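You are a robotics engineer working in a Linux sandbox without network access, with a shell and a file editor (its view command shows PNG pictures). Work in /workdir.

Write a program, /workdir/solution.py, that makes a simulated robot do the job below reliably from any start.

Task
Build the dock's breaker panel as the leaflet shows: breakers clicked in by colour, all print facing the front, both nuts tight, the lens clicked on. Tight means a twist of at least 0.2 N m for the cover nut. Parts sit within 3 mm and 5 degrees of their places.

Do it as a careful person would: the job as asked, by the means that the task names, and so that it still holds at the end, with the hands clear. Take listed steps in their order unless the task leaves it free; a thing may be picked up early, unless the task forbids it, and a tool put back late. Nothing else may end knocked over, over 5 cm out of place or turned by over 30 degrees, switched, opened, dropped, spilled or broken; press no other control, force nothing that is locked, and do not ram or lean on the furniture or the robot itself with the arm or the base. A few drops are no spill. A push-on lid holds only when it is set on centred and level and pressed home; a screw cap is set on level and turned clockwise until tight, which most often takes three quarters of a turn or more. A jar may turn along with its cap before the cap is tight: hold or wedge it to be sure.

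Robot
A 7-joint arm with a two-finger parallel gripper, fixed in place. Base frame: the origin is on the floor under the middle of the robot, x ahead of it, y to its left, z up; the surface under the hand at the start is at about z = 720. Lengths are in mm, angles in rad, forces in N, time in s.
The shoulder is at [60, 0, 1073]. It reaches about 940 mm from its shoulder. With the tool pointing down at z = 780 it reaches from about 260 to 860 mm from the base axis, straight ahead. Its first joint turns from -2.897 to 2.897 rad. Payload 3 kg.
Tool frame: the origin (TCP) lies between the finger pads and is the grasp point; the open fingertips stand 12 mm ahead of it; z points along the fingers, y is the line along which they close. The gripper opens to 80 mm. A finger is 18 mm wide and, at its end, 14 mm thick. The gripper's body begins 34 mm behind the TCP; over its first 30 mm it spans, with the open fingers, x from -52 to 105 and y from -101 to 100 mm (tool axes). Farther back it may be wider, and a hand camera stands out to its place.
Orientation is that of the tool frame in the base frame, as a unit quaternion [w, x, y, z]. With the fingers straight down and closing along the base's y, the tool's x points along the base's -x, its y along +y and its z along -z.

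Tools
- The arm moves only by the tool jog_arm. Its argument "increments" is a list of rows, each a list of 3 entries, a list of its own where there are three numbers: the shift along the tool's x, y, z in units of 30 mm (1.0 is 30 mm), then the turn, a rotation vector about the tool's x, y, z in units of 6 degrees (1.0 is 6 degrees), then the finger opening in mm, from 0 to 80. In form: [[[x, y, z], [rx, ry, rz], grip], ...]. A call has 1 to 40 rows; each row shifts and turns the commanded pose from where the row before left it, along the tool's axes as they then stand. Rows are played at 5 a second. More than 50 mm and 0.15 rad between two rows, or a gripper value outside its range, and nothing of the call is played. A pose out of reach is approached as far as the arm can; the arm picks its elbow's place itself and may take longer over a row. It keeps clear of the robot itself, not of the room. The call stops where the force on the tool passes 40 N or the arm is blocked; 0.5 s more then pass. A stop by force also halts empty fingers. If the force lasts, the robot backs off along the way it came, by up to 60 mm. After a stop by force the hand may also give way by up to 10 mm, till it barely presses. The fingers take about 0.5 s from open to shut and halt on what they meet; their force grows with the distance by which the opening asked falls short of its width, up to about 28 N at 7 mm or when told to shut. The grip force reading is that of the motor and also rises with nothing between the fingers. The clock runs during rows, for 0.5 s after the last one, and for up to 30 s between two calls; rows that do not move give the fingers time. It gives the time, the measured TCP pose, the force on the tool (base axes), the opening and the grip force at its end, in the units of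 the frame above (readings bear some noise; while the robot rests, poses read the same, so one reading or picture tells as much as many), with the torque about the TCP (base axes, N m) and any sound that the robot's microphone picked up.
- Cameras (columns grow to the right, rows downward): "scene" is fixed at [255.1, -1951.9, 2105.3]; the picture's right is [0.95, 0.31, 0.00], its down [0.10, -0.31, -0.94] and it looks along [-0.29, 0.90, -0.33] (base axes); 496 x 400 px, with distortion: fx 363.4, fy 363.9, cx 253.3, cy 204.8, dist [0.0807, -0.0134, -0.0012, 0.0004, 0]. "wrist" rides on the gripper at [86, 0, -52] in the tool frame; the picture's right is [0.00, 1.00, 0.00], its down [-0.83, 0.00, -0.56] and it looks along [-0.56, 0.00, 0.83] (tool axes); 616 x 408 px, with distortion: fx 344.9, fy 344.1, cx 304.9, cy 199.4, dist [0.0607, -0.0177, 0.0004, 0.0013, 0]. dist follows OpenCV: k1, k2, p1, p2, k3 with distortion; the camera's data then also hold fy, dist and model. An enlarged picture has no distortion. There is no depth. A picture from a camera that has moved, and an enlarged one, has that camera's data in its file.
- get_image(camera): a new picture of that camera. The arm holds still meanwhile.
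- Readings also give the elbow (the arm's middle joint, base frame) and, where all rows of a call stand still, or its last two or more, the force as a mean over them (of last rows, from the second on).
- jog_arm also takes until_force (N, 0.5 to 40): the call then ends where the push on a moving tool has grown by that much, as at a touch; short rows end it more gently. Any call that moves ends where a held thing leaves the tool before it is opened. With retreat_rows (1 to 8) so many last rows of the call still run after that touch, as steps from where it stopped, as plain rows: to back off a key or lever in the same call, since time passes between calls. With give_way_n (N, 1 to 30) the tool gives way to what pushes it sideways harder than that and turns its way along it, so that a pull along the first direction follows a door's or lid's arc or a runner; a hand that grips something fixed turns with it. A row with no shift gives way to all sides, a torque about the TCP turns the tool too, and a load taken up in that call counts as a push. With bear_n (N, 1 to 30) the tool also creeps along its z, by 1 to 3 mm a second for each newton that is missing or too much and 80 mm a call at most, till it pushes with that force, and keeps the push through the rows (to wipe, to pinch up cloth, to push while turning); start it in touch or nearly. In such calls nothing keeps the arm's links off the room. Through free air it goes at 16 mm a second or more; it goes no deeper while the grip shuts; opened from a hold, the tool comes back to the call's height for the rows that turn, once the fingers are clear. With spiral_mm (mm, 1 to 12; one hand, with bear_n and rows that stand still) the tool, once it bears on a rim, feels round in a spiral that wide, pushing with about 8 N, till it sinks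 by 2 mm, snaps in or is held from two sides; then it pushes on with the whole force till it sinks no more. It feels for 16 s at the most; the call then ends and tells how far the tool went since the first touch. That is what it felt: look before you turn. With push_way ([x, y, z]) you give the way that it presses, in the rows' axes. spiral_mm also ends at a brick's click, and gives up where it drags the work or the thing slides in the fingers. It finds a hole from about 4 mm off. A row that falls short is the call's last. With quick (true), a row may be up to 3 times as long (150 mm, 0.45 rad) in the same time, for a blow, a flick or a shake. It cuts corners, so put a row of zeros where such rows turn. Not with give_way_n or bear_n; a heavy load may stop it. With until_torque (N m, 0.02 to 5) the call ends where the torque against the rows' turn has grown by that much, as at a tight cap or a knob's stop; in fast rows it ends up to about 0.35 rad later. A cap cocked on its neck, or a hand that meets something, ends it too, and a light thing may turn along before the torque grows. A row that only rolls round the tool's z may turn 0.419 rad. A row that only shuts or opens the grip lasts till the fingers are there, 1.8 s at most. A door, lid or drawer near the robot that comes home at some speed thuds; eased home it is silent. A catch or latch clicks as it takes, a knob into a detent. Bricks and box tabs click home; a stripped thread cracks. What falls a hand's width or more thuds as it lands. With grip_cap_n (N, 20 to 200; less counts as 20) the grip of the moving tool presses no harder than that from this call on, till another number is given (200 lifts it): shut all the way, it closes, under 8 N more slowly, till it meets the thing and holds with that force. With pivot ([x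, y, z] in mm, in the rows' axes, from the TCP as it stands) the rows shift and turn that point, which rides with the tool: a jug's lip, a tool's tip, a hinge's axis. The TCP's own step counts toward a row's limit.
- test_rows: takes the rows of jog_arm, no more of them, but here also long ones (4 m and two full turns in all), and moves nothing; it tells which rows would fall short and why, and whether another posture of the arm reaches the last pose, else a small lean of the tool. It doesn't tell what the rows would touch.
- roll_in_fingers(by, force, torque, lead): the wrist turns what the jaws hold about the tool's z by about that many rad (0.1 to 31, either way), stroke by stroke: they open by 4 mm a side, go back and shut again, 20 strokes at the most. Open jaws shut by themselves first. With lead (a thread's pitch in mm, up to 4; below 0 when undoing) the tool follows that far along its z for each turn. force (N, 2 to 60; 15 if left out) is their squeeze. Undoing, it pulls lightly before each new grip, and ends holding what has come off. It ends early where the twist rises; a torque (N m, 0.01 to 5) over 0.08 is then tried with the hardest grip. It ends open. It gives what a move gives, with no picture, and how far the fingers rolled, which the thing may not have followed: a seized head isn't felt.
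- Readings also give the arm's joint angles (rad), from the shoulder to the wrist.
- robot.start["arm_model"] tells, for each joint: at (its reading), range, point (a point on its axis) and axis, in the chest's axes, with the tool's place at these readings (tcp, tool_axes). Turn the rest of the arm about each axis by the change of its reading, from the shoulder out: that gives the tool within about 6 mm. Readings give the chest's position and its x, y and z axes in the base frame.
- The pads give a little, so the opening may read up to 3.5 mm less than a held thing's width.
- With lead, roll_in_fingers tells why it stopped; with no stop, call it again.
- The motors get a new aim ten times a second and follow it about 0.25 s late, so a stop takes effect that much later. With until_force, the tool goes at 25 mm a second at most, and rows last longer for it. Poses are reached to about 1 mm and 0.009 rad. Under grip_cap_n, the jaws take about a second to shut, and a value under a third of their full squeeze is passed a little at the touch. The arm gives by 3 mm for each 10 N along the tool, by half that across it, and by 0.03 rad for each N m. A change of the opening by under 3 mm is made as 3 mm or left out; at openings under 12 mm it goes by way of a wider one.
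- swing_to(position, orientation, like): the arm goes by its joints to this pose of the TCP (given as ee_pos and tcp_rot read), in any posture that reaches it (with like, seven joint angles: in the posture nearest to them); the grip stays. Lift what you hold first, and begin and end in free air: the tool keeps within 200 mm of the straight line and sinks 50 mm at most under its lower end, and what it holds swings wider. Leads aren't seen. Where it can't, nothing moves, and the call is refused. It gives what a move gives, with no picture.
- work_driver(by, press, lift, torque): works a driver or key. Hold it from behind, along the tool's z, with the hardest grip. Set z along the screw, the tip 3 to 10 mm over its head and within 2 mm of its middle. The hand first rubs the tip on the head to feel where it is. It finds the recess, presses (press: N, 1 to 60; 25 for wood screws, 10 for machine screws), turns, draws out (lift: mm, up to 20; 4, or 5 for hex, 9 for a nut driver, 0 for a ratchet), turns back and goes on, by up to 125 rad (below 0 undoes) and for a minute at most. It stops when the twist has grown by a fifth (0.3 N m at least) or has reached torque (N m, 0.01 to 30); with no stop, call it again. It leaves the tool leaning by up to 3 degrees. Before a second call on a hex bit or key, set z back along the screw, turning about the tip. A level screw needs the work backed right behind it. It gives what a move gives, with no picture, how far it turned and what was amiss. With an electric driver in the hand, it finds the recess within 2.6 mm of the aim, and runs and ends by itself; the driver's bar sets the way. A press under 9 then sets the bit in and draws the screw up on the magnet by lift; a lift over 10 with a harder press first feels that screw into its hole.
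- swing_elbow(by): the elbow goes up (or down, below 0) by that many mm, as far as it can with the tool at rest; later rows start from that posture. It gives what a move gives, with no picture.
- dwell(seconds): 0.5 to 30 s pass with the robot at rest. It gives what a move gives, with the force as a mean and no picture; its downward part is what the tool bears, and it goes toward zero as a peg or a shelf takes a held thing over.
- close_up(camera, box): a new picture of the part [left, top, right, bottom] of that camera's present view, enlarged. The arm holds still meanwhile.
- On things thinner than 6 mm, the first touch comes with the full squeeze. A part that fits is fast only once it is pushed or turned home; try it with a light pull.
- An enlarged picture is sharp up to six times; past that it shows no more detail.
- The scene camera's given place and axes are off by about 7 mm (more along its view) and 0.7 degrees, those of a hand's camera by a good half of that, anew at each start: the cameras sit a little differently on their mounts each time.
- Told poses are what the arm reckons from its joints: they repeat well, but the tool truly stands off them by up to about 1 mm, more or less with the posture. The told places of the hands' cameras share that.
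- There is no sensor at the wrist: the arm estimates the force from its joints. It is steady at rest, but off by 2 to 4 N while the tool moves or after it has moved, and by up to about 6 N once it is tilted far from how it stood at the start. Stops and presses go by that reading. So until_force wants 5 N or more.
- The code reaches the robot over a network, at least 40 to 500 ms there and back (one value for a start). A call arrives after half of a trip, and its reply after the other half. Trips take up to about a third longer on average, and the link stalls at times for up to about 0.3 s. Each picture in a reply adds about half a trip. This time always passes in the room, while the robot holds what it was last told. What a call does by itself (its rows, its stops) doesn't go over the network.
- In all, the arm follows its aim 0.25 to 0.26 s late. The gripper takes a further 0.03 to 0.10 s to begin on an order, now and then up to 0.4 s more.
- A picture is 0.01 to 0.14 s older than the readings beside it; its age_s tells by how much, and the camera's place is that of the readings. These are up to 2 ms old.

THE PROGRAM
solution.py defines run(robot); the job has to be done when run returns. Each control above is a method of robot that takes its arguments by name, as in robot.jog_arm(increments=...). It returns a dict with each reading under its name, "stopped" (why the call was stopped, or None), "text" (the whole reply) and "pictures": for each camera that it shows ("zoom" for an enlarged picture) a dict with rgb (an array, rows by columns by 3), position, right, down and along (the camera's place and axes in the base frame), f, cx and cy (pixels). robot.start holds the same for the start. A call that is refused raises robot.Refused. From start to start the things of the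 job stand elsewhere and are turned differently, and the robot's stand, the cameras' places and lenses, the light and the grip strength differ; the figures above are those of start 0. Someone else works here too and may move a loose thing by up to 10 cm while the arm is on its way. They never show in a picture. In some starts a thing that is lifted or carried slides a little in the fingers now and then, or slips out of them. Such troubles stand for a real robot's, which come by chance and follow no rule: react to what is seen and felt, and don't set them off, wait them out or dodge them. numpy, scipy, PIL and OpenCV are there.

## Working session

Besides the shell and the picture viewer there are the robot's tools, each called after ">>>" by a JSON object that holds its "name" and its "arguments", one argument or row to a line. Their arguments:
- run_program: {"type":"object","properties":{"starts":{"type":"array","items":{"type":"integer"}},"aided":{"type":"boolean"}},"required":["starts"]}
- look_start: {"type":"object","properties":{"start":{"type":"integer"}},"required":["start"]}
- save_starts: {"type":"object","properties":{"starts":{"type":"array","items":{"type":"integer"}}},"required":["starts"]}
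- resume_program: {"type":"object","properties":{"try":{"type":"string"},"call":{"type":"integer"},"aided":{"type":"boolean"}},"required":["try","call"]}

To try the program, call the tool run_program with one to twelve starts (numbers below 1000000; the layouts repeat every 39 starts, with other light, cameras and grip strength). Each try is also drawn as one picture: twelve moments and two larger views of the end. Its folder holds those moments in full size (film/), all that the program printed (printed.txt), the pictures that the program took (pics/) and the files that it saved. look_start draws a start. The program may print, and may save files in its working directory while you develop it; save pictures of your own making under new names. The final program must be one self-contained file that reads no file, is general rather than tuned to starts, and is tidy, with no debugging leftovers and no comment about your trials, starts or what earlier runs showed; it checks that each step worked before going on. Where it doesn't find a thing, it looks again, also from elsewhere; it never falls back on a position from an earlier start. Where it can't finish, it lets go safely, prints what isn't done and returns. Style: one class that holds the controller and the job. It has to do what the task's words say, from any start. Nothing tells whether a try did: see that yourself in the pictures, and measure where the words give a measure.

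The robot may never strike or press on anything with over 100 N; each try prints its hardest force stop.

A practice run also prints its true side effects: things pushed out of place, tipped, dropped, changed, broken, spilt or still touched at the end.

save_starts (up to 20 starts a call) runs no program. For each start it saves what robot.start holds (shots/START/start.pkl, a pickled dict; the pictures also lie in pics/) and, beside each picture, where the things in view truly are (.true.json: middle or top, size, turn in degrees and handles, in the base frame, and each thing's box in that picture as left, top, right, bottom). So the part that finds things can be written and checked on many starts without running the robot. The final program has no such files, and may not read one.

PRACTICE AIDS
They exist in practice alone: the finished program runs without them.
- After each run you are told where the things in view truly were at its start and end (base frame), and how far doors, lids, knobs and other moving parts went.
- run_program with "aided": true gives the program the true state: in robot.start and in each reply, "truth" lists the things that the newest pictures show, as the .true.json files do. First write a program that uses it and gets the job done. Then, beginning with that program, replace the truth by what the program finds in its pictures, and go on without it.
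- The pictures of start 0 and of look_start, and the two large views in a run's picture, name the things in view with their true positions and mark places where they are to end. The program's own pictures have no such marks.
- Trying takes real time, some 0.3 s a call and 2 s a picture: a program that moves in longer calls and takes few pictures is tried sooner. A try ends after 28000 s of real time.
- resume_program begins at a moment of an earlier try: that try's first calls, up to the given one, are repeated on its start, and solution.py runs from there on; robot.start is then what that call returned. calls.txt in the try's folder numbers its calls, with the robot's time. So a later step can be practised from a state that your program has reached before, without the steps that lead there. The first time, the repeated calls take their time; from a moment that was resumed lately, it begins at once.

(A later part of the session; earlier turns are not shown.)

```bash
cd /workdir; cat > tab2.py <<'E'
import json,pickle,sys,numpy as np
# board-frame table.  u = along the board (yaw direction), v = 90deg ccw
for s in range(39):
    d=pickle.load(open(f'shots/{s}/start.pkl','rb'))
    seen={}
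    for c in ['scene','wrist']:
        for t in json.load(open(f'shots/{s}/pics/000_{c}.true.json'))['things']:
            seen[(t['name'],tuple(t['centre']))]=t
    by={}
    for k,t in seen.items(): by.setdefault(k[0],[]).append(t)
    ref=None
    for n,off in (('dock panel case',(0,0)),('dock panel parts board',(10,30)),('panel cover',(280,60))):
        if n in by:
            t=by[n][0]; a=np.radians(t['yaw']); R=np.array([[np.cos(a),-np.sin(a)],[np.sin(a),np.cos(a)]])
            ref=np.array(t['centre'][:2])-R@np.array(off); yaw=t['yaw']; break
    print('==',s,'ee',d['ee_pos'],'case',None if ref is None else ref.round(),yaw if ref is not None else None, 'scene',d['pictures']['scene']['position'])
    if ref is None:
        for k in sorted(seen): t=seen[k]; print('   abs',t['name'],t['centre'],t['yaw'],t['tilt'])
        continue
    out=[]
    for k in sorted(seen):
        t=seen[k]; p=R.T@(np.array(t['centre'][:2])-ref)
        if t['name'] in('dock panel case','dock panel parts board'): continue
        out.append(f"{t['name'].replace(' breaker','').replace('dock panel ','')}({p[0]:.0f},{p[1]:.0f},{t['centre'][2]:.0f}|{(t['yaw']-yaw+180)%360-180:.0f}{'|T'+str(t['tilt']) if t['tilt'] else ''})")
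    print('   ',' '.join(out))
E
python tab2.py
```

```text
== 0 ee [9.4, 491.9, 1009.5] case [464. 478.] -45.0 scene [  255.1 -1951.9  2105.3]
    blue(-265,-68,753|0) cover nut(282,-86,737|137) double(-335,25,753|0) green(-195,25,753|0) ground bar(-209,105,737|79) lamp lens(227,-85,737|179) neutral bar(-270,117,737|-82) panel cover(280,60,752|0) red(-335,-69,753|0) surge module(-30,-108,741|-83|T90) yellow(-257,25,753|0)
== 1 ee [56.3, 399.7, 984.3] case [640. 371.] -45.0 scene [1035.2 -599.3 1825.9]
    blue(-264,-67,753|0) cover nut(280,-67,737|0) cover nut(350,-68,737|0) double(-352,37,753|40) green(-195,26,753|0) ground bar(-161,100,737|85) lamp lens(210,-68,737|0) neutral bar(-315,101,737|0) panel cover(280,60,752|0) red(-335,-67,753|0) surge module(90,-150,732|-87|T90) yellow(-258,25,753|0)
== 2 ee [375.1, 415.1, 1018.0] case [569. 442.] -45.0 scene [ 789.  -693.7 2000.5]
    blue(-264,-68,753|0) cover nut(280,-68,737|0) cover nut(330,-82,737|-65) double(-334,25,753|0) green(-178,23,741|101|T90) ground bar(-187,147,737|-121) lamp lens(211,-68,737|0) panel cover(281,60,752|0) red(-330,-81,741|-59|T90) surge module(-182,-158,732|-105|T90) yellow(-257,25,753|0)
== 3 ee [433.0, 83.2, 984.7] case [ 715. -140.] -90.0 scene [ -158.3 -1471.8  1939.6]
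    blue(-265,-68,753|0) cover nut(355,-83,737|-54) cover nut(263,-67,737|-78) double(-335,25,753|0) green(-195,25,753|0) ground bar(-193,135,737|121) lamp lens(210,-68,737|0) neutral bar(-275,117,737|138) panel cover(280,60,752|0) red(-335,-68,753|0) surge module(-175,-96,741|-165|T90) yellow(-265,13,741|-105|T90)
== 4 ee [431.2, 356.5, 968.3] case [615. -40.] -90.0 scene [ 399.1 -494.6 1274.2]
    blue(-281,-76,741|-25|T90) cover nut(331,-70,737|-151) cover nut(280,-68,737|0) double(-335,25,753|0) green(-195,25,753|0) ground bar(-189,119,737|-40) lamp lens(210,-68,737|0) neutral bar(-347,112,737|-55) panel cover(280,60,752|0) red(-335,-68,753|0) surge module(-181,-133,737|-113|T97) yellow(-258,25,753|0)
== 5 ee [36.7, 542.5, 1005.9] case [570. 371.] -45.0 scene [ 397.   648.9 1432.9]
    blue(-265,-68,753|0) cover nut(279,-68,737|0) cover nut(350,-68,737|0) double(-351,42,753|34) green(-196,25,753|0) ground bar(-204,164,737|172) lamp lens(224,-71,737|-20) neutral bar(-253,98,737|-1) panel cover(280,60,752|0) red(-336,-68,753|0) surge module(-196,-68,750|0) yellow(-258,25,753|0)
== 6 ee [426.5, 231.7, 981.5] case [565. -40.] -90.0 scene [ -247.4 -1378.4  1896.3]
    blue(-265,-68,753|0) cover nut(350,-68,737|0) cover nut(280,-68,737|0) double(-335,25,753|0) green(-195,25,753|0) ground bar(-43,134,737|-135) lamp lens(199,-48,737|89) neutral bar(-344,96,737|-24) panel cover(280,60,752|0) red(-335,-68,753|0) surge module(-142,-108,741|-100|T90) yellow(-258,25,753|0)
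== 7 ee [392.8, 399.3, 1008.4] case [565. -90.] -90.0 scene [ -622.1 -1353.3  2186.6]
    blue(-265,-68,753|0) cover nut(343,-87,737|96) cover nut(280,-68,737|0) double(-335,25,753|0) green(-195,25,753|0) ground bar(-52,141,737|-148) neutral bar(-288,105,737|173) panel cover(280,60,752|0) red(-335,-68,753|0) surge module(-193,-98,741|39|T90) yellow(-258,25,753|0)
== 8 ee [419.8, -243.1, 988.3] case [ 615. -140.] -90.0 scene [ 224.   644.4 1435.8]
    blue(-265,-68,753|0) cover nut(350,-68,737|0) cover nut(280,-68,737|0) double(-335,25,753|0) green(-195,25,753|0) ground bar(-190,100,737|0) lamp lens(210,-68,737|0) neutral bar(-384,92,737|92) panel cover(280,60,752|0) red(-335,-68,753|0) surge module(-198,-87,741|-45|T90) yellow(-258,25,753|0)
== 9 ee [511.9, 63.4, 991.4] case [ 565. -140.] -90.0 scene [-1102.7 -1725.2  2261.2]
    blue(-265,-68,753|0) leaflet(-175,296,853|-2) double(-335,25,753|0) green(-195,25,753|0) ground bar(-176,129,737|63) neutral bar(-315,100,737|0) panel cover(280,60,752|0) red(-335,-68,753|0) surge module(-189,-138,737|-64|T90) yellow(-272,33,741|-43|T90)
== 10 ee [462.4, -12.8, 1039.3] case [ 615. -140.] -90.0 scene [   75.  -1393.8  2237.1]
    blue(-265,-68,753|0) cover nut(350,-68,737|0) double(-335,25,753|0) green(-195,25,753|0) ground bar(-175,131,737|41) lamp lens(210,-68,737|0) neutral bar(-360,99,737|25) panel cover(280,60,752|0) red(-335,-68,753|0) surge module(-173,-80,741|-97|T90) yellow(-258,25,753|0)
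== 11 ee [-18.5, 380.7, 1077.0] case [534. 407.] -45.0 scene [  458.6 -2543.7  2036.7]
    blue(-265,-68,753|0) cover nut(280,-67,737|0) cover nut(350,-68,737|0) double(-334,25,753|0) green(-194,25,753|0) ground bar(-190,100,737|0) lamp lens(229,-77,737|-20) neutral bar(-341,107,737|-169) panel cover(280,60,752|0) red(-327,-66,741|44|T90) surge module(-177,-110,741|-121|T90) yellow(-258,25,753|0)
== 12 ee [-60.0, 405.7, 988.8] case [464. 478.] -45.0 scene [ 982.9 -836.7 2057.1]
    blue(-285,-84,741|-45|T90) cover nut(249,-72,737|48) cover nut(350,-68,737|0) double(-335,25,753|0) green(-195,25,753|0) ground bar(-5,137,737|96) lamp lens(195,-80,737|-43) neutral bar(-263,108,737|36) panel cover(280,60,752|0) red(-335,-69,753|0) surge module(-348,-155,732|43|T90) yellow(-257,25,753|0)
== 13 ee [475.4, 217.3, 1059.5] case [569. 442.] -45.0 scene [ 1020.5 -1491.1  2182.6]
    blue(-272,-79,741|-109|T90) cover nut(280,-68,737|0) cover nut(351,-68,737|0) double(-335,25,753|0) green(-195,25,753|0) ground bar(-112,141,737|-172) lamp lens(192,-80,737|61) neutral bar(-276,123,737|128) panel cover(281,60,752|0) red(-335,-68,753|0) surge module(60,-146,732|171|T90) yellow(-258,25,753|0)
== 14 ee [434.3, -218.7, 1009.6] case [ 615. -190.] -90.0 scene [ -304.5 -1865.6  2256.9]
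    blue(-263,-59,741|169|T90) cover nut(350,-68,737|0) cover nut(280,-68,737|0) double(-335,25,753|0) green(-195,25,753|0) ground bar(-147,165,737|169) lamp lens(202,-50,737|-123) neutral bar(-275,108,737|9) panel cover(280,60,752|0) red(-335,-68,753|0) surge module(-171,-47,741|134|T90) yellow(-258,25,753|0)
== 15 ee [512.2, -18.5, 1030.9] case [640. 372.] -45.0 scene [ 223.3  645.9 1428. ]
    blue(-245,-52,741|118|T90) cover nut(281,-68,737|0) cover nut(350,-68,737|0) double(-331,6,753|-70) green(-194,25,753|0) ground bar(-154,152,737|136) lamp lens(210,-68,737|0) neutral bar(-306,113,737|-167) panel cover(280,60,752|0) red(-334,-68,753|0) surge module(-189,-122,739|-90|T83) yellow(-240,31,741|-19|T90)
== 16 ee [363.2, 426.0, 1051.4] case [615.  10.] -90.0 scene [ 402.2  644.2 1268.9]
    blue(-265,-68,753|0) cover nut(251,-87,737|-90) cover nut(303,-67,737|134) double(-335,25,753|0) green(-195,25,753|0) ground bar(-33,147,737|-52) lamp lens(210,-68,737|0) neutral bar(-372,121,737|23) panel cover(280,60,752|0) red(-335,-68,753|0) surge module(59,-129,738|-90|T97) yellow(-264,10,741|-96|T90)
== 17 ee [452.7, 179.0, 971.3] case [615. -90.] -90.0 scene [ 220.7 -643.9 1275.1]
    blue(-265,-68,753|0) cover nut(350,-68,737|0) cover nut(280,-68,737|0) double(-340,6,753|-120) green(-195,25,753|0) ground bar(-66,160,737|-150) lamp lens(221,-78,737|-89) neutral bar(-289,118,737|-154) panel cover(280,60,752|0) red(-316,-68,741|-123|T90) surge module(77,-131,737|-90|T99) yellow(-258,25,753|0)
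== 18 ee [388.6, -135.5, 996.1] case [615. -40.] -90.0 scene [ 403.5  495.  1268.8]
    blue(-265,-68,753|0) cover nut(350,-68,737|0) cover nut(280,-68,737|0) double(-335,25,753|0) green(-177,36,741|-89|T90) ground bar(-208,153,737|-156) lamp lens(223,-51,737|177) neutral bar(-373,109,737|-34) panel cover(280,60,752|0) red(-335,-68,753|0) surge module(48,-157,732|-177|T90) yellow(-275,42,741|-32|T90)
== 19 ee [484.1, 26.5, 1046.1] case [605. 407.] -45.0 scene [ 224.6  499.4 1433.6]
    blue(-265,-68,753|0) cover nut(274,-87,737|-132) cover nut(368,-80,737|97) double(-337,14,753|104) green(-195,25,753|0) ground bar(-198,121,737|149) lamp lens(210,-68,737|0) neutral bar(-315,100,737|0) panel cover(280,60,752|0) red(-334,-68,753|0) surge module(-195,-162,732|3|T90) yellow(-258,25,753|0)
== 20 ee [392.5, 285.1, 995.5] case [ 565. -140.] -90.0 scene [ 223.  -645.1 1434.6]
    blue(-265,-68,753|0) cover nut(350,-68,737|0) cover nut(280,-68,737|0) double(-335,25,753|0) green(-195,25,753|0) ground bar(-65,126,737|2) lamp lens(210,-68,737|0) neutral bar(-349,119,737|-67) panel cover(280,60,752|0) red(-335,-68,753|0) surge module(96,-124,738|-90|T90) yellow(-258,25,753|0)
== 21 ee [173.2, 487.0, 1015.6] case [499. 442.] -45.0 scene [  763.9 -1642.3  2210.6]
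    blue(-265,-69,753|0) cover nut(279,-69,737|0) cover nut(350,-69,737|0) double(-337,8,753|-37) green(-196,25,753|0) ground bar(-161,123,737|-1) lamp lens(203,-52,737|-109) neutral bar(-369,86,737|20) panel cover(280,59,752|0) red(-335,-68,753|0) surge module(-162,-93,741|-33|T90) yellow(-267,33,741|9|T90)
== 22 ee [-7.7, 379.0, 990.0] case [499. 442.] -45.0 scene [  446.8 -1349.6  2262.8]
    blue(-265,-68,753|0) cover nut(350,-68,737|0) double(-318,29,753|65) green(-195,25,753|0) ground bar(-84,140,737|-7) neutral bar(-323,112,737|27) panel cover(280,60,752|0) red(-335,-67,753|0) surge module(-186,-122,739|-90|T74) yellow(-258,25,753|0)
== 23 ee [241.9, 309.6, 1000.6] case [569. 442.] -45.0 scene [  251.6 -1122.   2186.5]
    blue(-276,-81,741|171|T90) cover nut(280,-68,737|0) cover nut(351,-68,737|0) double(-334,25,753|0) green(-194,25,753|0) ground bar(-167,137,737|-66) lamp lens(211,-68,737|0) panel cover(281,60,752|0) red(-335,-68,753|0) surge module(-192,-97,741|-54|T90) yellow(-260,34,741|37|T90)
== 24 ee [24.1, 394.4, 986.0] case [534. 478.] -45.0 scene [  850.6 -1103.8  1887.5]
    blue(-265,-68,753|0) cover nut(281,-68,737|0) cover nut(350,-68,737|0) double(-334,25,753|0) green(-194,25,753|0) ground bar(-16,125,737|175) lamp lens(210,-68,737|0) neutral bar(-339,85,737|-12) panel cover(280,60,752|0) red(-334,-68,753|0) surge module(-194,-68,750|0) yellow(-255,42,741|-39|T90)
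== 25 ee [403.7, 387.9, 1012.3] case [534. 407.] -45.0 scene [ 401.8  499.2 1272.4]
    blue(-265,-69,753|0) cover nut(264,-67,737|31) cover nut(350,-69,737|0) double(-334,25,753|0) green(-194,25,753|0) ground bar(-115,134,737|-164) lamp lens(191,-59,737|-146) neutral bar(-315,100,737|0) panel cover(280,59,752|0) red(-334,-69,753|0) surge module(-337,-158,732|136|T90) yellow(-258,25,753|0)
== 26 ee [122.2, 388.4, 1007.3] case [499. 442.] -45.0 scene [  -36.7 -1658.3  2257.8]
    blue(-284,-74,741|-52|T90) cover nut(279,-68,737|0) cover nut(363,-86,737|-16) double(-354,11,753|-54) green(-195,25,753|0) ground bar(-206,134,737|68) lamp lens(210,-68,737|0) neutral bar(-276,122,737|58) panel cover(280,60,752|0) red(-335,-67,753|0) surge module(-195,-67,750|0) yellow(-258,25,753|0)
== 27 ee [103.6, 361.7, 980.6] case [534. 407.] -45.0 scene [  676.1 -2390.9  2181.4]
    blue(-279,-53,741|-17|T90) cover nut(280,-67,737|0) double(-334,25,753|0) green(-194,25,753|0) ground bar(-214,107,737|-92) lamp lens(210,-68,737|0) neutral bar(-264,123,737|-79) panel cover(280,60,752|0) red(-334,-68,753|0) surge module(-188,-158,732|123|T90) yellow(-258,25,753|0)
== 28 ee [513.4, 223.6, 990.4] case [615. -40.] -90.0 scene [  55.1  647.6 1434.5]
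    blue(-265,-68,753|0) cover nut(321,-78,737|90) cover nut(280,-68,737|0) leaflet(-180,301,853|-4) double(-324,41,753|83) green(-195,25,753|0) ground bar(-184,122,737|86) lamp lens(195,-69,737|-146) neutral bar(-363,122,737|-149) panel cover(280,60,752|0) red(-335,-68,753|0) surge module(-195,-68,750|0) yellow(-258,25,753|0)
== 29 ee [240.4, 391.9, 1050.4] case [534. 477.] -45.0 scene [   14.3 -1221.   2194.8]
    blue(-255,-48,741|-111|T90) cover nut(280,-68,737|0) cover nut(349,-68,737|0) double(-335,25,753|0) green(-195,25,753|0) ground bar(-54,123,737|-146) lamp lens(209,-68,737|0) neutral bar(-328,124,737|-131) panel cover(279,60,752|0) red(-347,-63,741|-76|T90) surge module(-188,-54,741|5|T90) yellow(-258,25,753|0)
== 30 ee [170.1, 441.6, 1064.7] case [640. 371.] -45.0 scene [  56.2  647.7 1275.5]
    blue(-249,-55,741|88|T90) cover nut(280,-67,737|0) cover nut(350,-68,737|0) double(-335,26,753|0) green(-198,44,741|-121|T90) ground bar(-58,139,737|-140) lamp lens(194,-69,737|115) neutral bar(-328,114,737|0) panel cover(280,60,752|0) red(-335,-67,753|0) surge module(-195,-67,750|0) yellow(-258,25,753|0)
== 31 ee [461.8, -73.4, 1066.8] case [565.  10.] -90.0 scene [ -572.4 -2219.3  1969. ]
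    blue(-265,-68,753|0) cover nut(335,-87,737|-73) cover nut(280,-68,737|0) double(-335,25,753|0) green(-195,25,753|0) ground bar(-199,156,737|135) lamp lens(210,-68,737|0) neutral bar(-345,119,737|-31) panel cover(280,60,752|0) red(-335,-68,753|0) surge module(-190,-104,741|-32|T90) yellow(-258,25,753|0)
== 32 ee [86.0, 419.4, 977.7] case [570. 372.] -45.0 scene [ -202.8 -1443.2  2250.1]
    blue(-249,-88,741|26|T90) double(-335,25,753|0) green(-195,25,753|0) ground bar(-164,143,737|28) neutral bar(-315,100,737|0) panel cover(280,60,752|0) red(-349,-91,741|80|T90) surge module(-323,-166,732|-90|T90) yellow(-258,24,753|0)
== 33 ee [-6.7, 484.6, 1055.1] case [570. 442.] -45.0 scene [ 776.1 -728.4 1934.4]
    blue(-265,-68,753|0) cover nut(279,-68,737|0) cover nut(350,-68,737|0) double(-335,25,753|0) green(-195,25,753|0) ground bar(-101,131,737|3) lamp lens(227,-88,737|-127) neutral bar(-349,125,737|-49) panel cover(280,60,752|0) red(-336,-68,753|0) surge module(-168,-92,741|-6|T90) yellow(-258,25,753|0)
== 34 ee [463.0, 145.0, 1027.9] case [569. 371.] -45.0 scene [ 223.9  647.6 1427.4]
    blue(-254,-78,741|-177|T90) cover nut(280,-68,737|0) cover nut(351,-68,737|0) double(-335,25,753|0) green(-173,26,741|40|T90) ground bar(-143,124,737|-146) lamp lens(210,-67,737|0) neutral bar(-280,113,737|176) panel cover(281,60,752|0) red(-335,-68,753|0) surge module(-166,-49,741|-133|T90) yellow(-274,35,741|19|T90)
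== 35 ee [555.1, -40.7, 1008.2] case [ 615. -190.] -90.0 scene [-1230.7 -1320.7  2191.4]
    blue(-265,-68,753|0) leaflet(-171,302,853|0) double(-349,17,753|154) green(-195,25,753|0) ground bar(-194,131,737|-151) neutral bar(-296,114,737|140) panel cover(280,60,752|0) red(-335,-68,753|0) surge module(-195,-68,750|0) yellow(-258,25,753|0)
== 36 ee [443.0, -20.4, 1018.5] case [ 615. -190.] -90.0 scene [ -289.9 -1106.8  2198.4]
    blue(-265,-68,753|0) double(-335,25,753|0) green(-195,25,753|0) ground bar(-74,148,737|-156) neutral bar(-352,123,737|-63) panel cover(280,60,752|0) red(-335,-68,753|0) surge module(-200,-124,739|-90|T80) yellow(-258,25,753|0)
== 37 ee [431.7, 221.1, 1021.8] case [615. -40.] -90.0 scene [-1210.2 -2115.1  2248.7]
    blue(-265,-68,753|0) double(-335,25,753|0) green(-195,25,753|0) ground bar(-111,125,737|-169) neutral bar(-315,100,737|0) panel cover(280,60,752|0) red(-335,-68,753|0) surge module(-172,-105,741|-95|T90) yellow(-258,25,753|0)
== 38 ee [458.0, -1.3, 979.9] case [615. -40.] -90.0 scene [ -161.9 -1361.1  1988.1]
    blue(-265,-68,753|0) cover nut(354,-87,737|-1) cover nut(275,-82,737|-49) double(-335,25,753|0) green(-195,25,753|0) ground bar(-179,133,737|178) lamp lens(210,-68,737|0) neutral bar(-315,100,737|0) panel cover(280,60,752|0) red(-340,-83,741|-21|T90) surge module(-189,-167,732|-4|T90) yellow(-255,15,741|-14|T90)
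```

```bash
mkdir -p /workdir/dev; cd /workdir; cat > dev/base.py <<'E'
import numpy as np, cv2, pickle
from scipy.spatial.transform import Rotation as Rot

def qmat(q): return Rot.from_quat([q[1],q[2],q[3],q[0]]).as_matrix()
def matq(R):
    q=Rot.from_matrix(R).as_quat(); return [float(q[3]),float(q[0]),float(q[1]),float(q[2])]
def rz(a): return Rot.from_euler('z',a,degrees=True).as_matrix()
def ry(a): return Rot.from_euler('y',a,degrees=True).as_matrix()
def rx(a): return Rot.from_euler('x',a,degrees=True).as_matrix()
DOWN=np.diag([-1.,1,-1])
class B:
    def __init__(s,robot):
        s.r=robot; s.last=robot.start; s.grip=float(robot.start['opening']); s.n=0
    @property
    def p(s): return np.array(s.last['ee_pos'],float)
    @property
    def R(s): return qmat(s.last['tcp_rot'])
    def rows(s,p,R,grip=None,step=40,astep=0.13,p0=None,R0=None):
        if grip is not None: s.grip=grip
        p0=s.p if p0 is None else p0; R0=s.R if R0 is None else R0
        rv=Rot.from_matrix(R0.T@R).as_rotvec()
        n=int(max(1,np.ceil(np.linalg.norm(p-p0)/step),np.ceil(np.linalg.norm(rv)/astep)))
        out=[];Rc=R0
        for i in range(n):
            out.append([list(map(float,Rc.T@(p-p0)/n/30)),list(map(float,np.degrees(rv/n)/6)),float(s.grip)])
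            Rc=Rc@Rot.from_rotvec(rv/n).as_matrix()
        return out
    def go(s,p,R=None,grip=None,step=40,**k):
        p=np.array(p,float); R=s.R if R is None else R
        rows=s.rows(p,R,grip,step)
        while rows:
            s.last=s.r.jog_arm(increments=rows[:40],**k); rows=rows[40:]
        print('go',p.round(1),'->',s.p, 'ang',round(np.degrees(Rot.from_matrix(R.T@s.R).magnitude()),2),s.last['stopped'],s.last['ft_force'],'open',s.last['opening'],'j',s.last['joint angles'],list(s.last.get('pictures',{})))
        return s.last
    def pic(s,name=None):
        o=s.r.get_image(camera='wrist'); P=o['pictures']['wrist']
        if name: pickle.dump(dict(P,ee=s.p,R=s.R),open(name+'.pkl','wb'))
        return P
    def zoom(s,box,name=None):
        o=s.r.close_up(camera='wrist',box=[int(b) for b in box]); P=o['pictures']['zoom']
        if name: pickle.dump(dict(P,ee=s.p,R=s.R),open(name+'.pkl','wb'))
        return P
    def look_pose(s,target,dist,az,el):
        # camera looks at target from dist, heading az (deg), pitched down by el
        R=rz(az)@ry(el-55.8)@DOWN
        along=R@np.array([-.5624,0,.8268])
        cam=np.array(target,float)-dist*along
        return cam-R@np.array([86,0,-52.]),R
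E
cat dev/base.py > solution.py; cat >> solution.py <<'E'
def run(robot):
    b=B(robot)
    p,R=b.look_pose([861,135,853],400,0,35)
    o=b.go(p,R); print(o['text']); print(o.keys())
    b.pic('leaf')
    P=b.zoom([100,50,500,350],'leafz'); print({k:(v if k!='rgb' else v.shape) for k,v in P.items()})
    b.zoom([100,60,310,200]);b.zoom([300,60,510,200]);b.zoom([100,190,310,330]);b.zoom([300,190,510,330])
    p,R=b.look_pose([565,-40,740],280,0,88)
    b.go(p,R); b.pic('case'); b.zoom([140,90,470,310],'casez')
    p,R=b.look_pose([565,-40,740],280,0,56)
    b.go(p,R); b.pic('case2'); b.zoom([140,90,470,310],'case2z')
    p,R=b.look_pose([590,-320,740],280,0,88)
    b.go(p,R); b.pic('cov'); b.zoom([110,60,500,330],'covz')
    p,R=b.look_pose([570,220,740],280,0,88)
    b.go(p,R); b.pic('parts'); b.zoom([110,60,500,330],'partsz')
E
```

```text
(no output)
```

>>> {"name": "run_program", "arguments": {
  "starts": [6],
  "aided": true
}}

```text
start 6: the program ran to its end; ended at 20 s after 19 calls; force stops 0; side effects: none; picture: runs/004_start6/film.png
truly, at the start (base frame, mm): neutral bar middle [661.0, 304.0, 737.0], turned -114.0 degrees; ground bar middle [699.0, 3.0, 737.0], turned 135.0 degrees; panel cover middle [625.0, -320.0, 752.0], turned -90.0 degrees; double breaker middle [590.0, 295.0, 753.0], turned -90.0 degrees; surge module middle [457.0, 102.0, 741.0], turned 170.0 degrees; red breaker middle [497.0, 295.0, 753.0], turned -90.0 degrees; yellow breaker middle [590.0, 218.0, 753.0], turned -90.0 degrees; blue breaker middle [497.0, 225.0, 753.0], turned -90.0 degrees; green breaker middle [590.0, 155.0, 753.0], turned -90.0 degrees; cover nut middle [497.0, -390.0, 737.0], turned -90.0 degrees; cover nut middle [497.0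, -320.0, 737.0], turned -90.0 degrees; lamp lens middle [517.0, -239.0, 737.0], turned -1.0 degrees; dock panel case middle [565.0, -40.0, 756.0], turned -90.0 degrees; dock panel parts board middle [595.0, -50.0, 729.0], turned -90.0 degrees
truly, at the end (base frame, mm): neutral bar middle [661.0, 304.0, 737.0], turned -114.0 degrees; ground bar middle [699.0, 3.0, 737.0], turned 135.0 degrees; panel cover middle [625.0, -320.0, 752.0], turned -90.0 degrees; double breaker middle [590.0, 295.0, 753.0], turned -90.0 degrees; surge module middle [457.0, 102.0, 741.0], turned 170.0 degrees; red breaker middle [497.0, 295.0, 753.0], turned -90.0 degrees; yellow breaker middle [590.0, 218.0, 753.0], turned -90.0 degrees; blue breaker middle [497.0, 225.0, 753.0], turned -90.0 degrees; green breaker middle [590.0, 155.0, 753.0], turned -90.0 degrees; cover nut middle [497.0, -390.0, 737.0], turned -90.0 degrees; cover nut middle [497.0, -320.0, 737.0], turned -90.0 degrees; lamp lens middle [517.0, -239.0, 737.0], turned -1.0 degrees; dock panel leaflet middle [867.0, 133.0, 853.0], turned -92.0 degrees; dock panel case middle [565.0, -40.0, 756.0], turned -90.0 degrees; dock panel parts board middle [595.0, -50.0, 729.0], turned -90.0 degrees
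go [ 632.1  135.  1064.2] -> [ 632.6  134.5 1064.2] ang 0.18 None [-0.9, 0.9, -1.0] open 80.0 j [0.372, -0.017, -0.129, 2.224, -0.161, 0.59, 0.358] []
t: 2.2
ee_pos: [632.6, 134.5, 1064.2]
tcp_rot: [0.18, -0.001, 0.984, -0.001]
ft_force: [-0.9, 0.9, -1.0]
wrist_torque: [-0.12, -0.2, 0.0]
opening: 80.0
finger_force: 0.0
joint angles: [0.372, -0.017, -0.129, 2.224, -0.161, 0.59, 0.358]
elbow: [134.9, 17.9, 1390.0]
joints allow a turn about the tool's z of: [1.571, -4.014]
chest position: [0.1, -0.0, 1073.2]
chest axes: [[1.0, -0.0001, 0.0], [0.0001, 1.0, 0.0], [0.0, 0.0, 1.0]]
dict_keys(['stopped', 'text', 't', 'ee_pos', 'tcp_rot', 'ft_force', 'wrist_torque', 'opening', 'finger_force', 'joint angles', 'elbow', "joints allow a turn about the tool's z of", 'chest position', 'chest axes', 'truth', 'pictures'])
{'position': array([ 532.1,  134.7, 1082.7]), 'right': array([-0.0012,  1.    , -0.0038]), 'down': array([0.5742, 0.0038, 0.8187]), 'along': array([ 0.8187, -0.0012, -0.5742]), 'f': 476.1, 'cx': 315.0, 'cy': 204.6, 'age_s': 0.114, 'rgb': (411, 616, 3)}
go [600.2 -40.  930. ] -> [599.7 -39.3 930.2] ang 0.27 None [-1.8, -0.7, 0.1] open 80.0 j [0.143, 0.49, -0.236, 1.731, 0.063, 1.492, -0.122] []
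go [494.2 -40.  919.8] -> [493.2 -40.1 918.9] ang 0.14 None [0.0, 0.0, -0.6] open 80.0 j [0.169, -0.072, -0.265, 2.601, -0.035, 0.616, -0.066] []
go [ 625.2 -320.   930. ] -> [ 625.9 -320.2  931.6] ang 0.19 None [-2.1, 0.8, 0.7] open 80.0 j [-0.18, 0.853, -0.41, 1.178, 0.031, 1.649, -0.538] []
go [605.2 220.  930. ] -> [603.8 220.9 929. ] ang 0.13 None [-0.8, -1.4, 0.2] open 80.0 j [0.431, 0.609, -0.131, 1.531, 0.232, 1.555, 0.234] []
```

```bash
cd /workdir/runs/004_start6; ls . pics; cat calls.txt
```

```text
.:
calls.txt
case.pkl
case2.pkl
case2z.pkl
casez.pkl
cov.pkl
covz.pkl
film
film.png
leaf.pkl
leafz.pkl
parts.pkl
partsz.pkl
pics
printed.txt
solution.py

pics:
000_scene.json
000_scene.png
000_wrist.json
000_wrist.png
002_wrist.json
002_wrist.png
003_zoom.json
003_zoom.png
004_zoom.json
004_zoom.png
005_zoom.json
005_zoom.png
006_zoom.json
006_zoom.png
007_zoom.json
007_zoom.png
010_wrist.json
010_wrist.png
011_zoom.json
011_zoom.png
014_wrist.json
014_wrist.png
015_zoom.json
015_zoom.png
017_wrist.json
017_wrist.png
018_zoom.json
018_zoom.png
021_wrist.json
021_wrist.png
022_zoom.json
022_zoom.png
1 2.2 s jog_arm
2 2.5 s get_image
3 3.1 s close_up
4 3.6 s close_up
5 4.1 s close_up
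6 4.6 s close_up
7 5.1 s close_up
8 7.7 s jog_arm
9 8.0 s get_image
10 8.5 s close_up
11 10.6 s jog_arm
12 10.9 s get_image
13 11.4 s close_up
14 14.0 s jog_arm
15 14.4 s get_image
16 14.9 s close_up
17 18.7 s jog_arm
18 19.1 s get_image
19 19.6 s close_up
```

View /workdir/runs/004_start6/film.png

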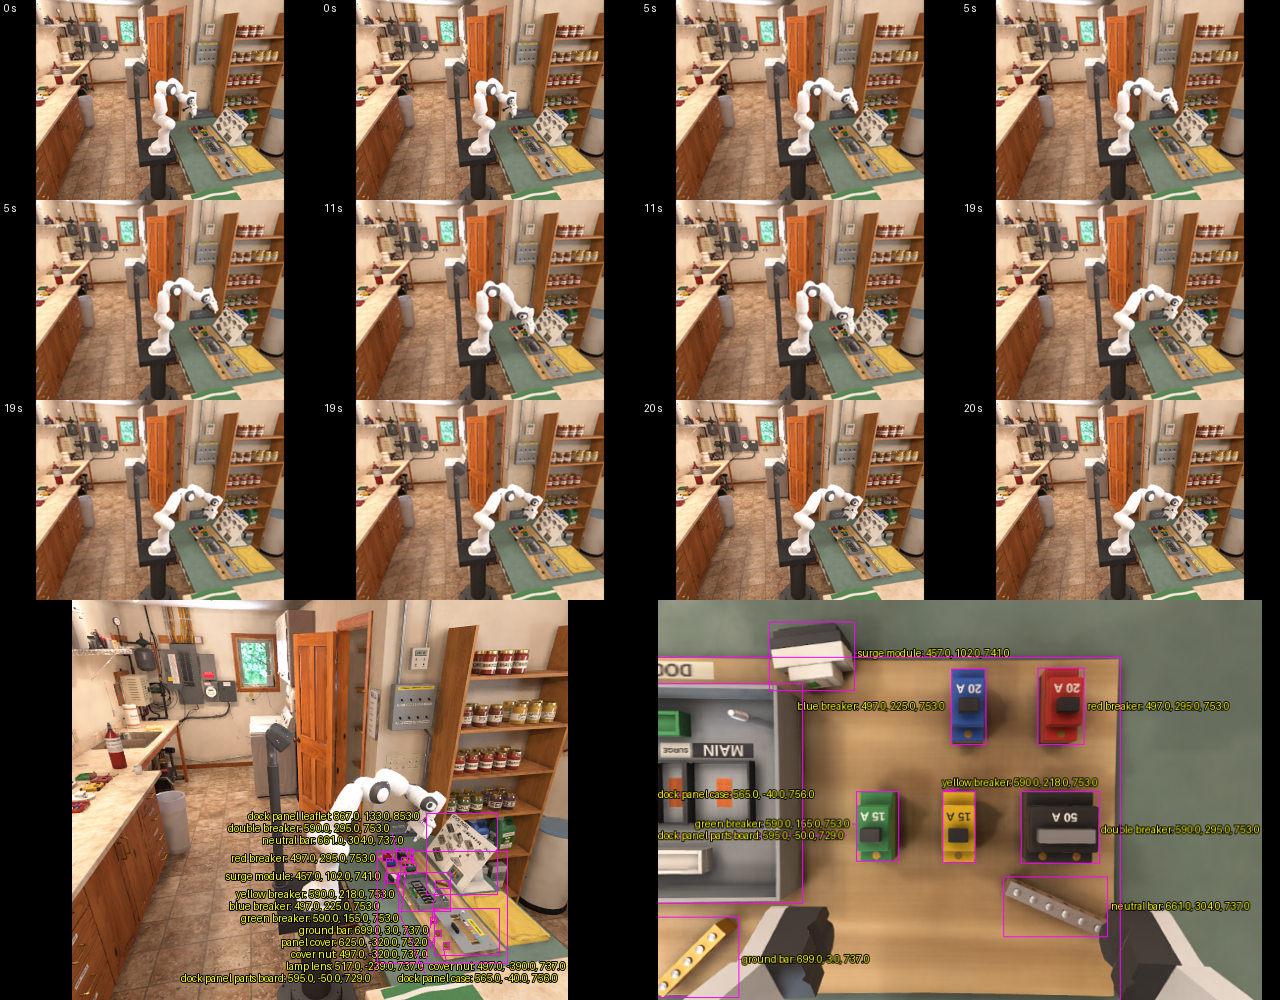

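```bash
cd /workdir; cat > dev/mont.py <<'E'
import sys,cv2,numpy as np
# mont.py out cols scale [-r] files
out,cols,sc=sys.argv[1],int(sys.argv[2]),float(sys.argv[3]); fs=sys.argv[4:]
rot='-n' not in fs; fs=[f for f in fs if f!='-n']
ims=[cv2.imread(f) for f in fs]
if rot: ims=[np.ascontiguousarray(i[::-1,::-1]) for i in ims]
ims=[cv2.resize(i,None,fx=sc,fy=sc,interpolation=cv2.INTER_CUBIC if sc>1 else cv2.INTER_AREA) for i in ims]
h=max(i.shape[0] for i in ims);w=max(i.shape[1] for i in ims)
rows=(len(ims)+cols-1)//cols
M=np.zeros((rows*h,cols*w,3),np.uint8)
for k,i in enumerate(ims):
    cv2.putText(i,fs[k].split('/')[-1][:-4],(3,12),0,0.4,(0,255,255),1)
    M[k//cols*h:k//cols*h+i.shape[0],k%cols*w:k%cols*w+i.shape[1]]=i
cv2.imwrite(out,M)
E
P=runs/004_start6/pics; python dev/mont.py /tmp/a.png 2 1 $P/002_wrist.png $P/003_zoom.png; python dev/mont.py /tmp/b.png 2 1.3 $P/007_zoom.png $P/006_zoom.png $P/005_zoom.png $P/004_zoom.png;  python dev/mont.py /tmp/c.png 2 1.3 $P/011_zoom.png $P/015_zoom.png $P/018_zoom.png $P/022_zoom.png
```

```text
(no output)
```

View /tmp/a.png

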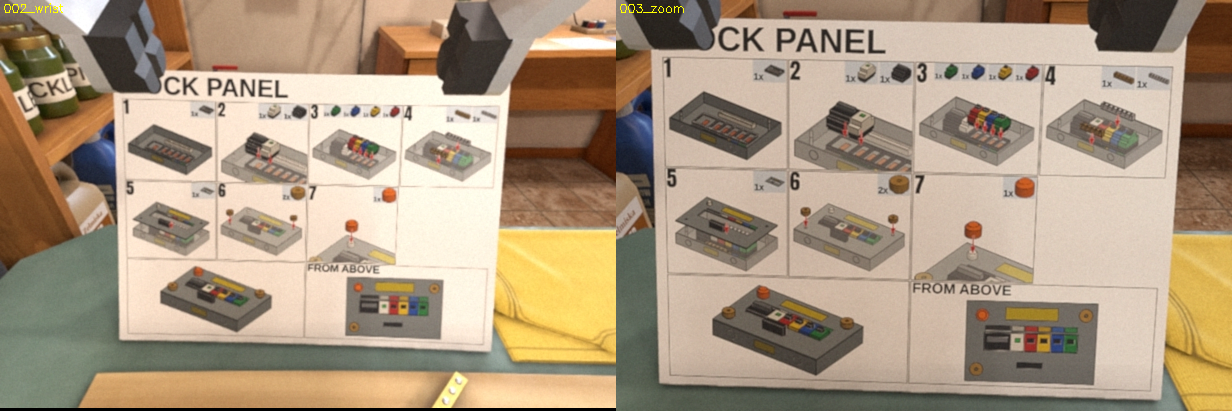

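View /tmp/b.png

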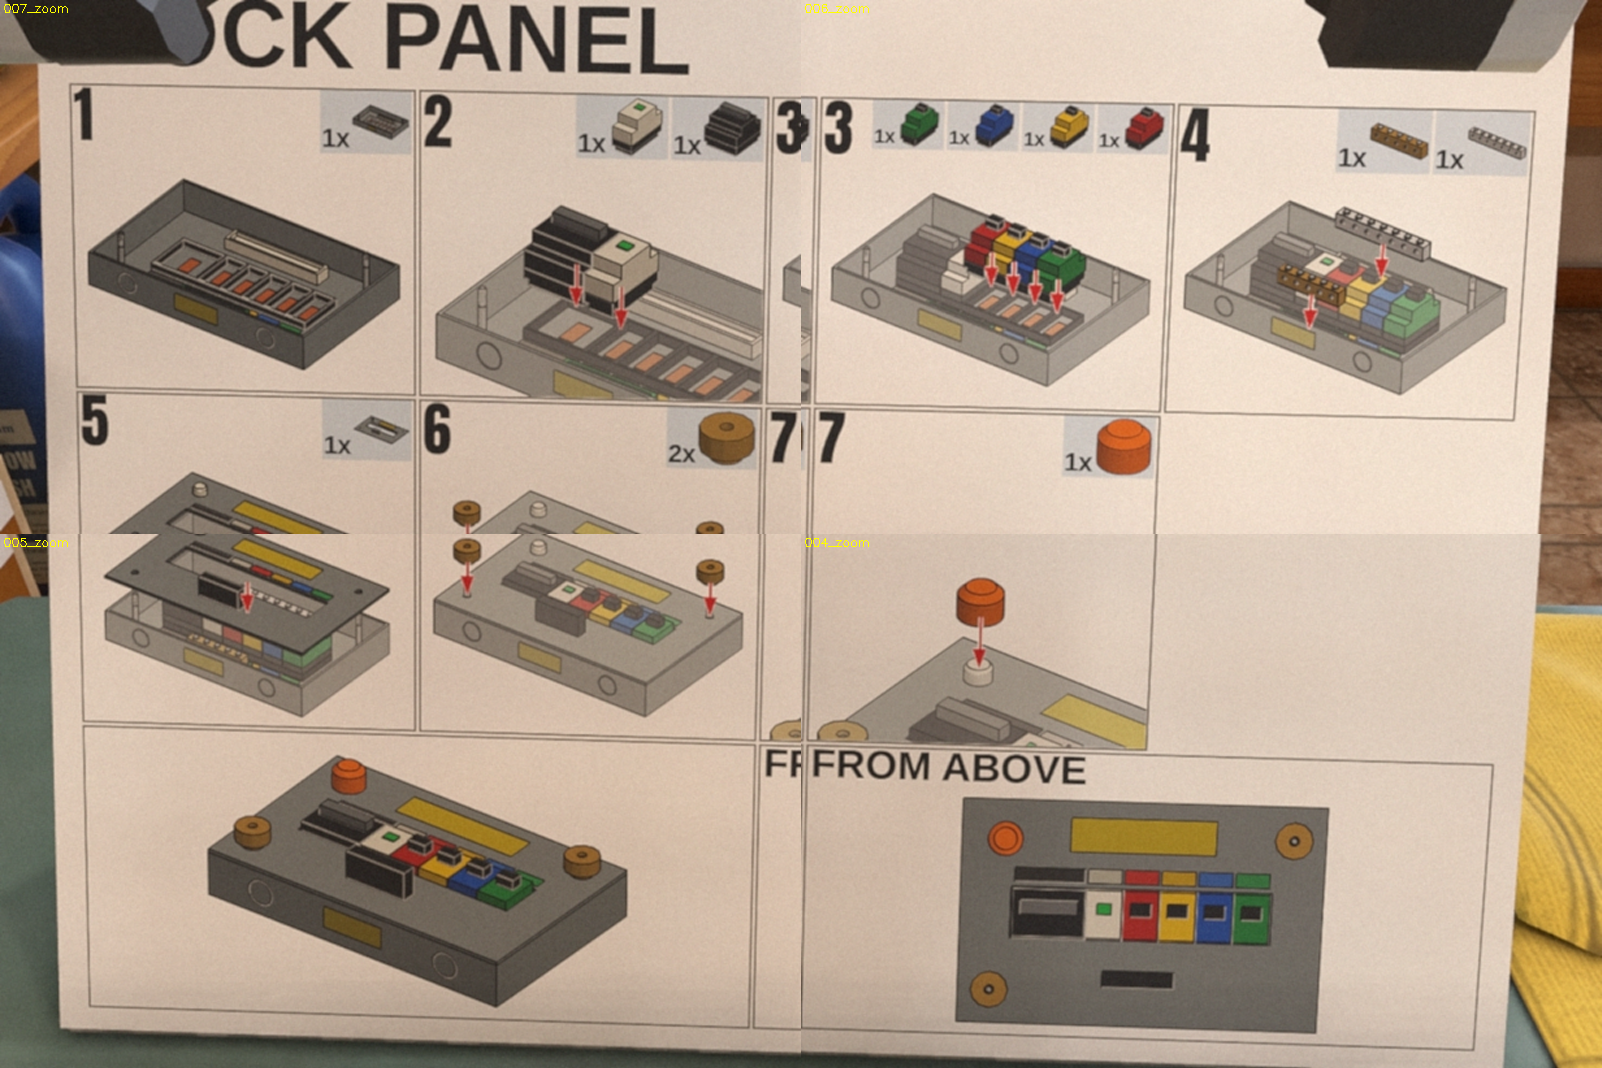

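View /tmp/c.png

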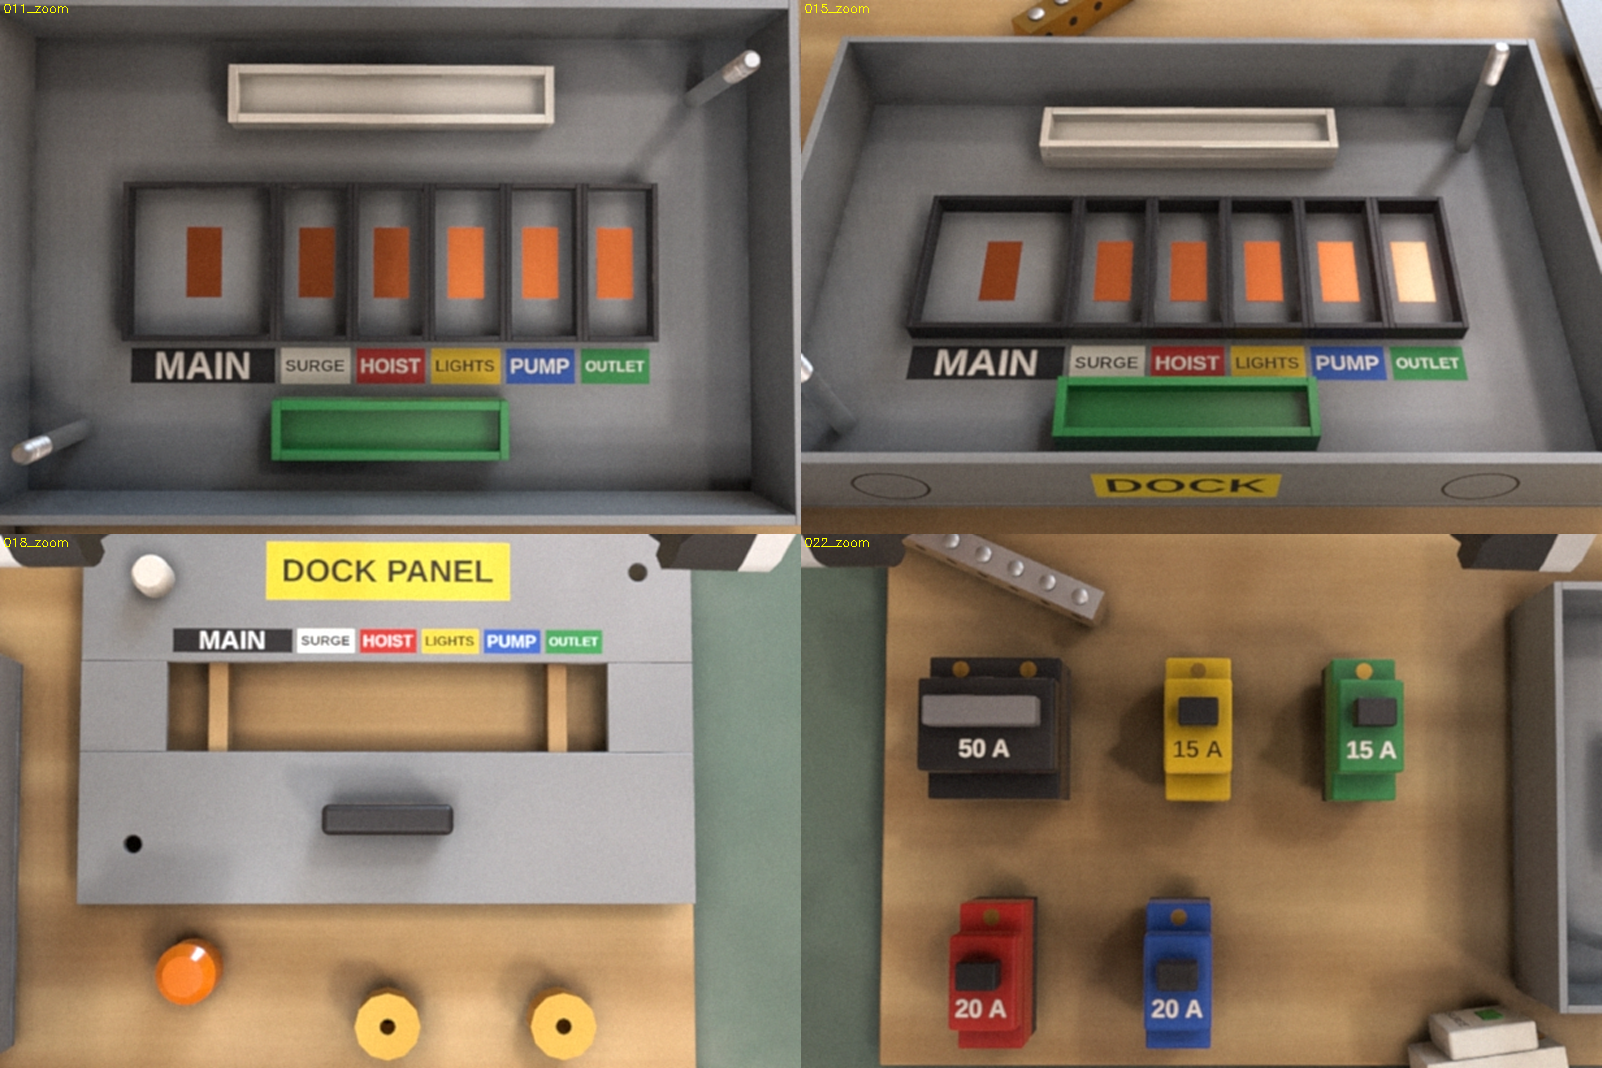

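```bash
cd /workdir; cat >> dev/base.py <<'E'
    def proj(s,pts):
        cam=s.p+s.R@np.array([86,0,-52.]); A=s.R@np.array([[0,1,0],[-.8268,0,-.5624],[-.5624,0,.8268]]).T
        q=(np.atleast_2d(pts)-cam)@A
        return q[:,:2]/q[:,2:]*345+[305,199]
    def shot(s,target,half,name):
        c=s.proj(np.array(target,float))[0]; d=np.linalg.norm(s.p+s.R@np.array([86,0,-52.])-target)
        h=half*345/d; w=h*1.5
        return s.zoom([max(0,c[0]-w),max(0,c[1]-h),min(616,c[0]+w),min(408,c[1]+h)],name)
    def view(s,target,dist,az,el,half,name):
        p,R=s.look_pose(target,dist,az,el)
        s.go(p,R); return s.shot(np.array(target,float),half,name)
E
cat dev/base.py > solution.py; cat >> solution.py <<'E'
def run(robot):
    b=B(robot)
    p=np.array([500,0,950.])
    b.go(p,DOWN); b.go(p,DOWN); b.go(p,DOWN)
    for i in range(3):
        b.last=robot.jog_arm(increments=[[[0,0,0],[0,0,0],80]]); print(b.p)
    for i in range(4):
        b.last=robot.jog_arm(increments=[[[0.01,0,0],[0,0,0],80]]); print(b.p)
    C=[565,-40,740]
    for k,(az,el) in enumerate([(0,88),(0,56),(80,56),(-80,56),(-170,65),(45,70),(-45,70),(-120,70)]):
        b.view(C,270,az,el,110,f'case{k}')
    for k,(az,el) in enumerate([(0,85),(0,45),(-70,45),(-170,60)]):
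        b.view([497,225,752],200,az,el,38,f'blue{k}')
        b.shot(np.array([590,295,752.]),45,f'dbl{k}')
    for k,(az,el) in enumerate([(0,85),(0,50),(-100,45),(-170,55)]):
        b.view([457,102,741],200,az,el,38,f'surge{k}')
    for k,(az,el) in enumerate([(0,85),(-24,45),(-150,60)]):
        b.view([661,304,737],200,az,el,45,f'neut{k}')
    for k,(az,el) in enumerate([(0,85),(45,45),(-135,55)]):
        b.view([699,3,737],200,az,el,38,f'gnd{k}')
    for k,(az,el) in enumerate([(0,88),(0,50),(-80,50)]):
        b.view([625,-320,745],270,az,el,110,f'cov{k}')
        b.shot(np.array([497,-320,737.]),25,f'nut{k}')
        b.shot(np.array([517,-239,737.]),25,f'lens{k}')
    b.go([450,-100,950],DOWN)
    for g in (80,54,24,0):
        b.go([450,-100,950],DOWN,g); b.pic(f'fing{g}')
    o=robot.close_up(camera='scene',box=[240,150,340,250])
E
```

```text
(no output)
```

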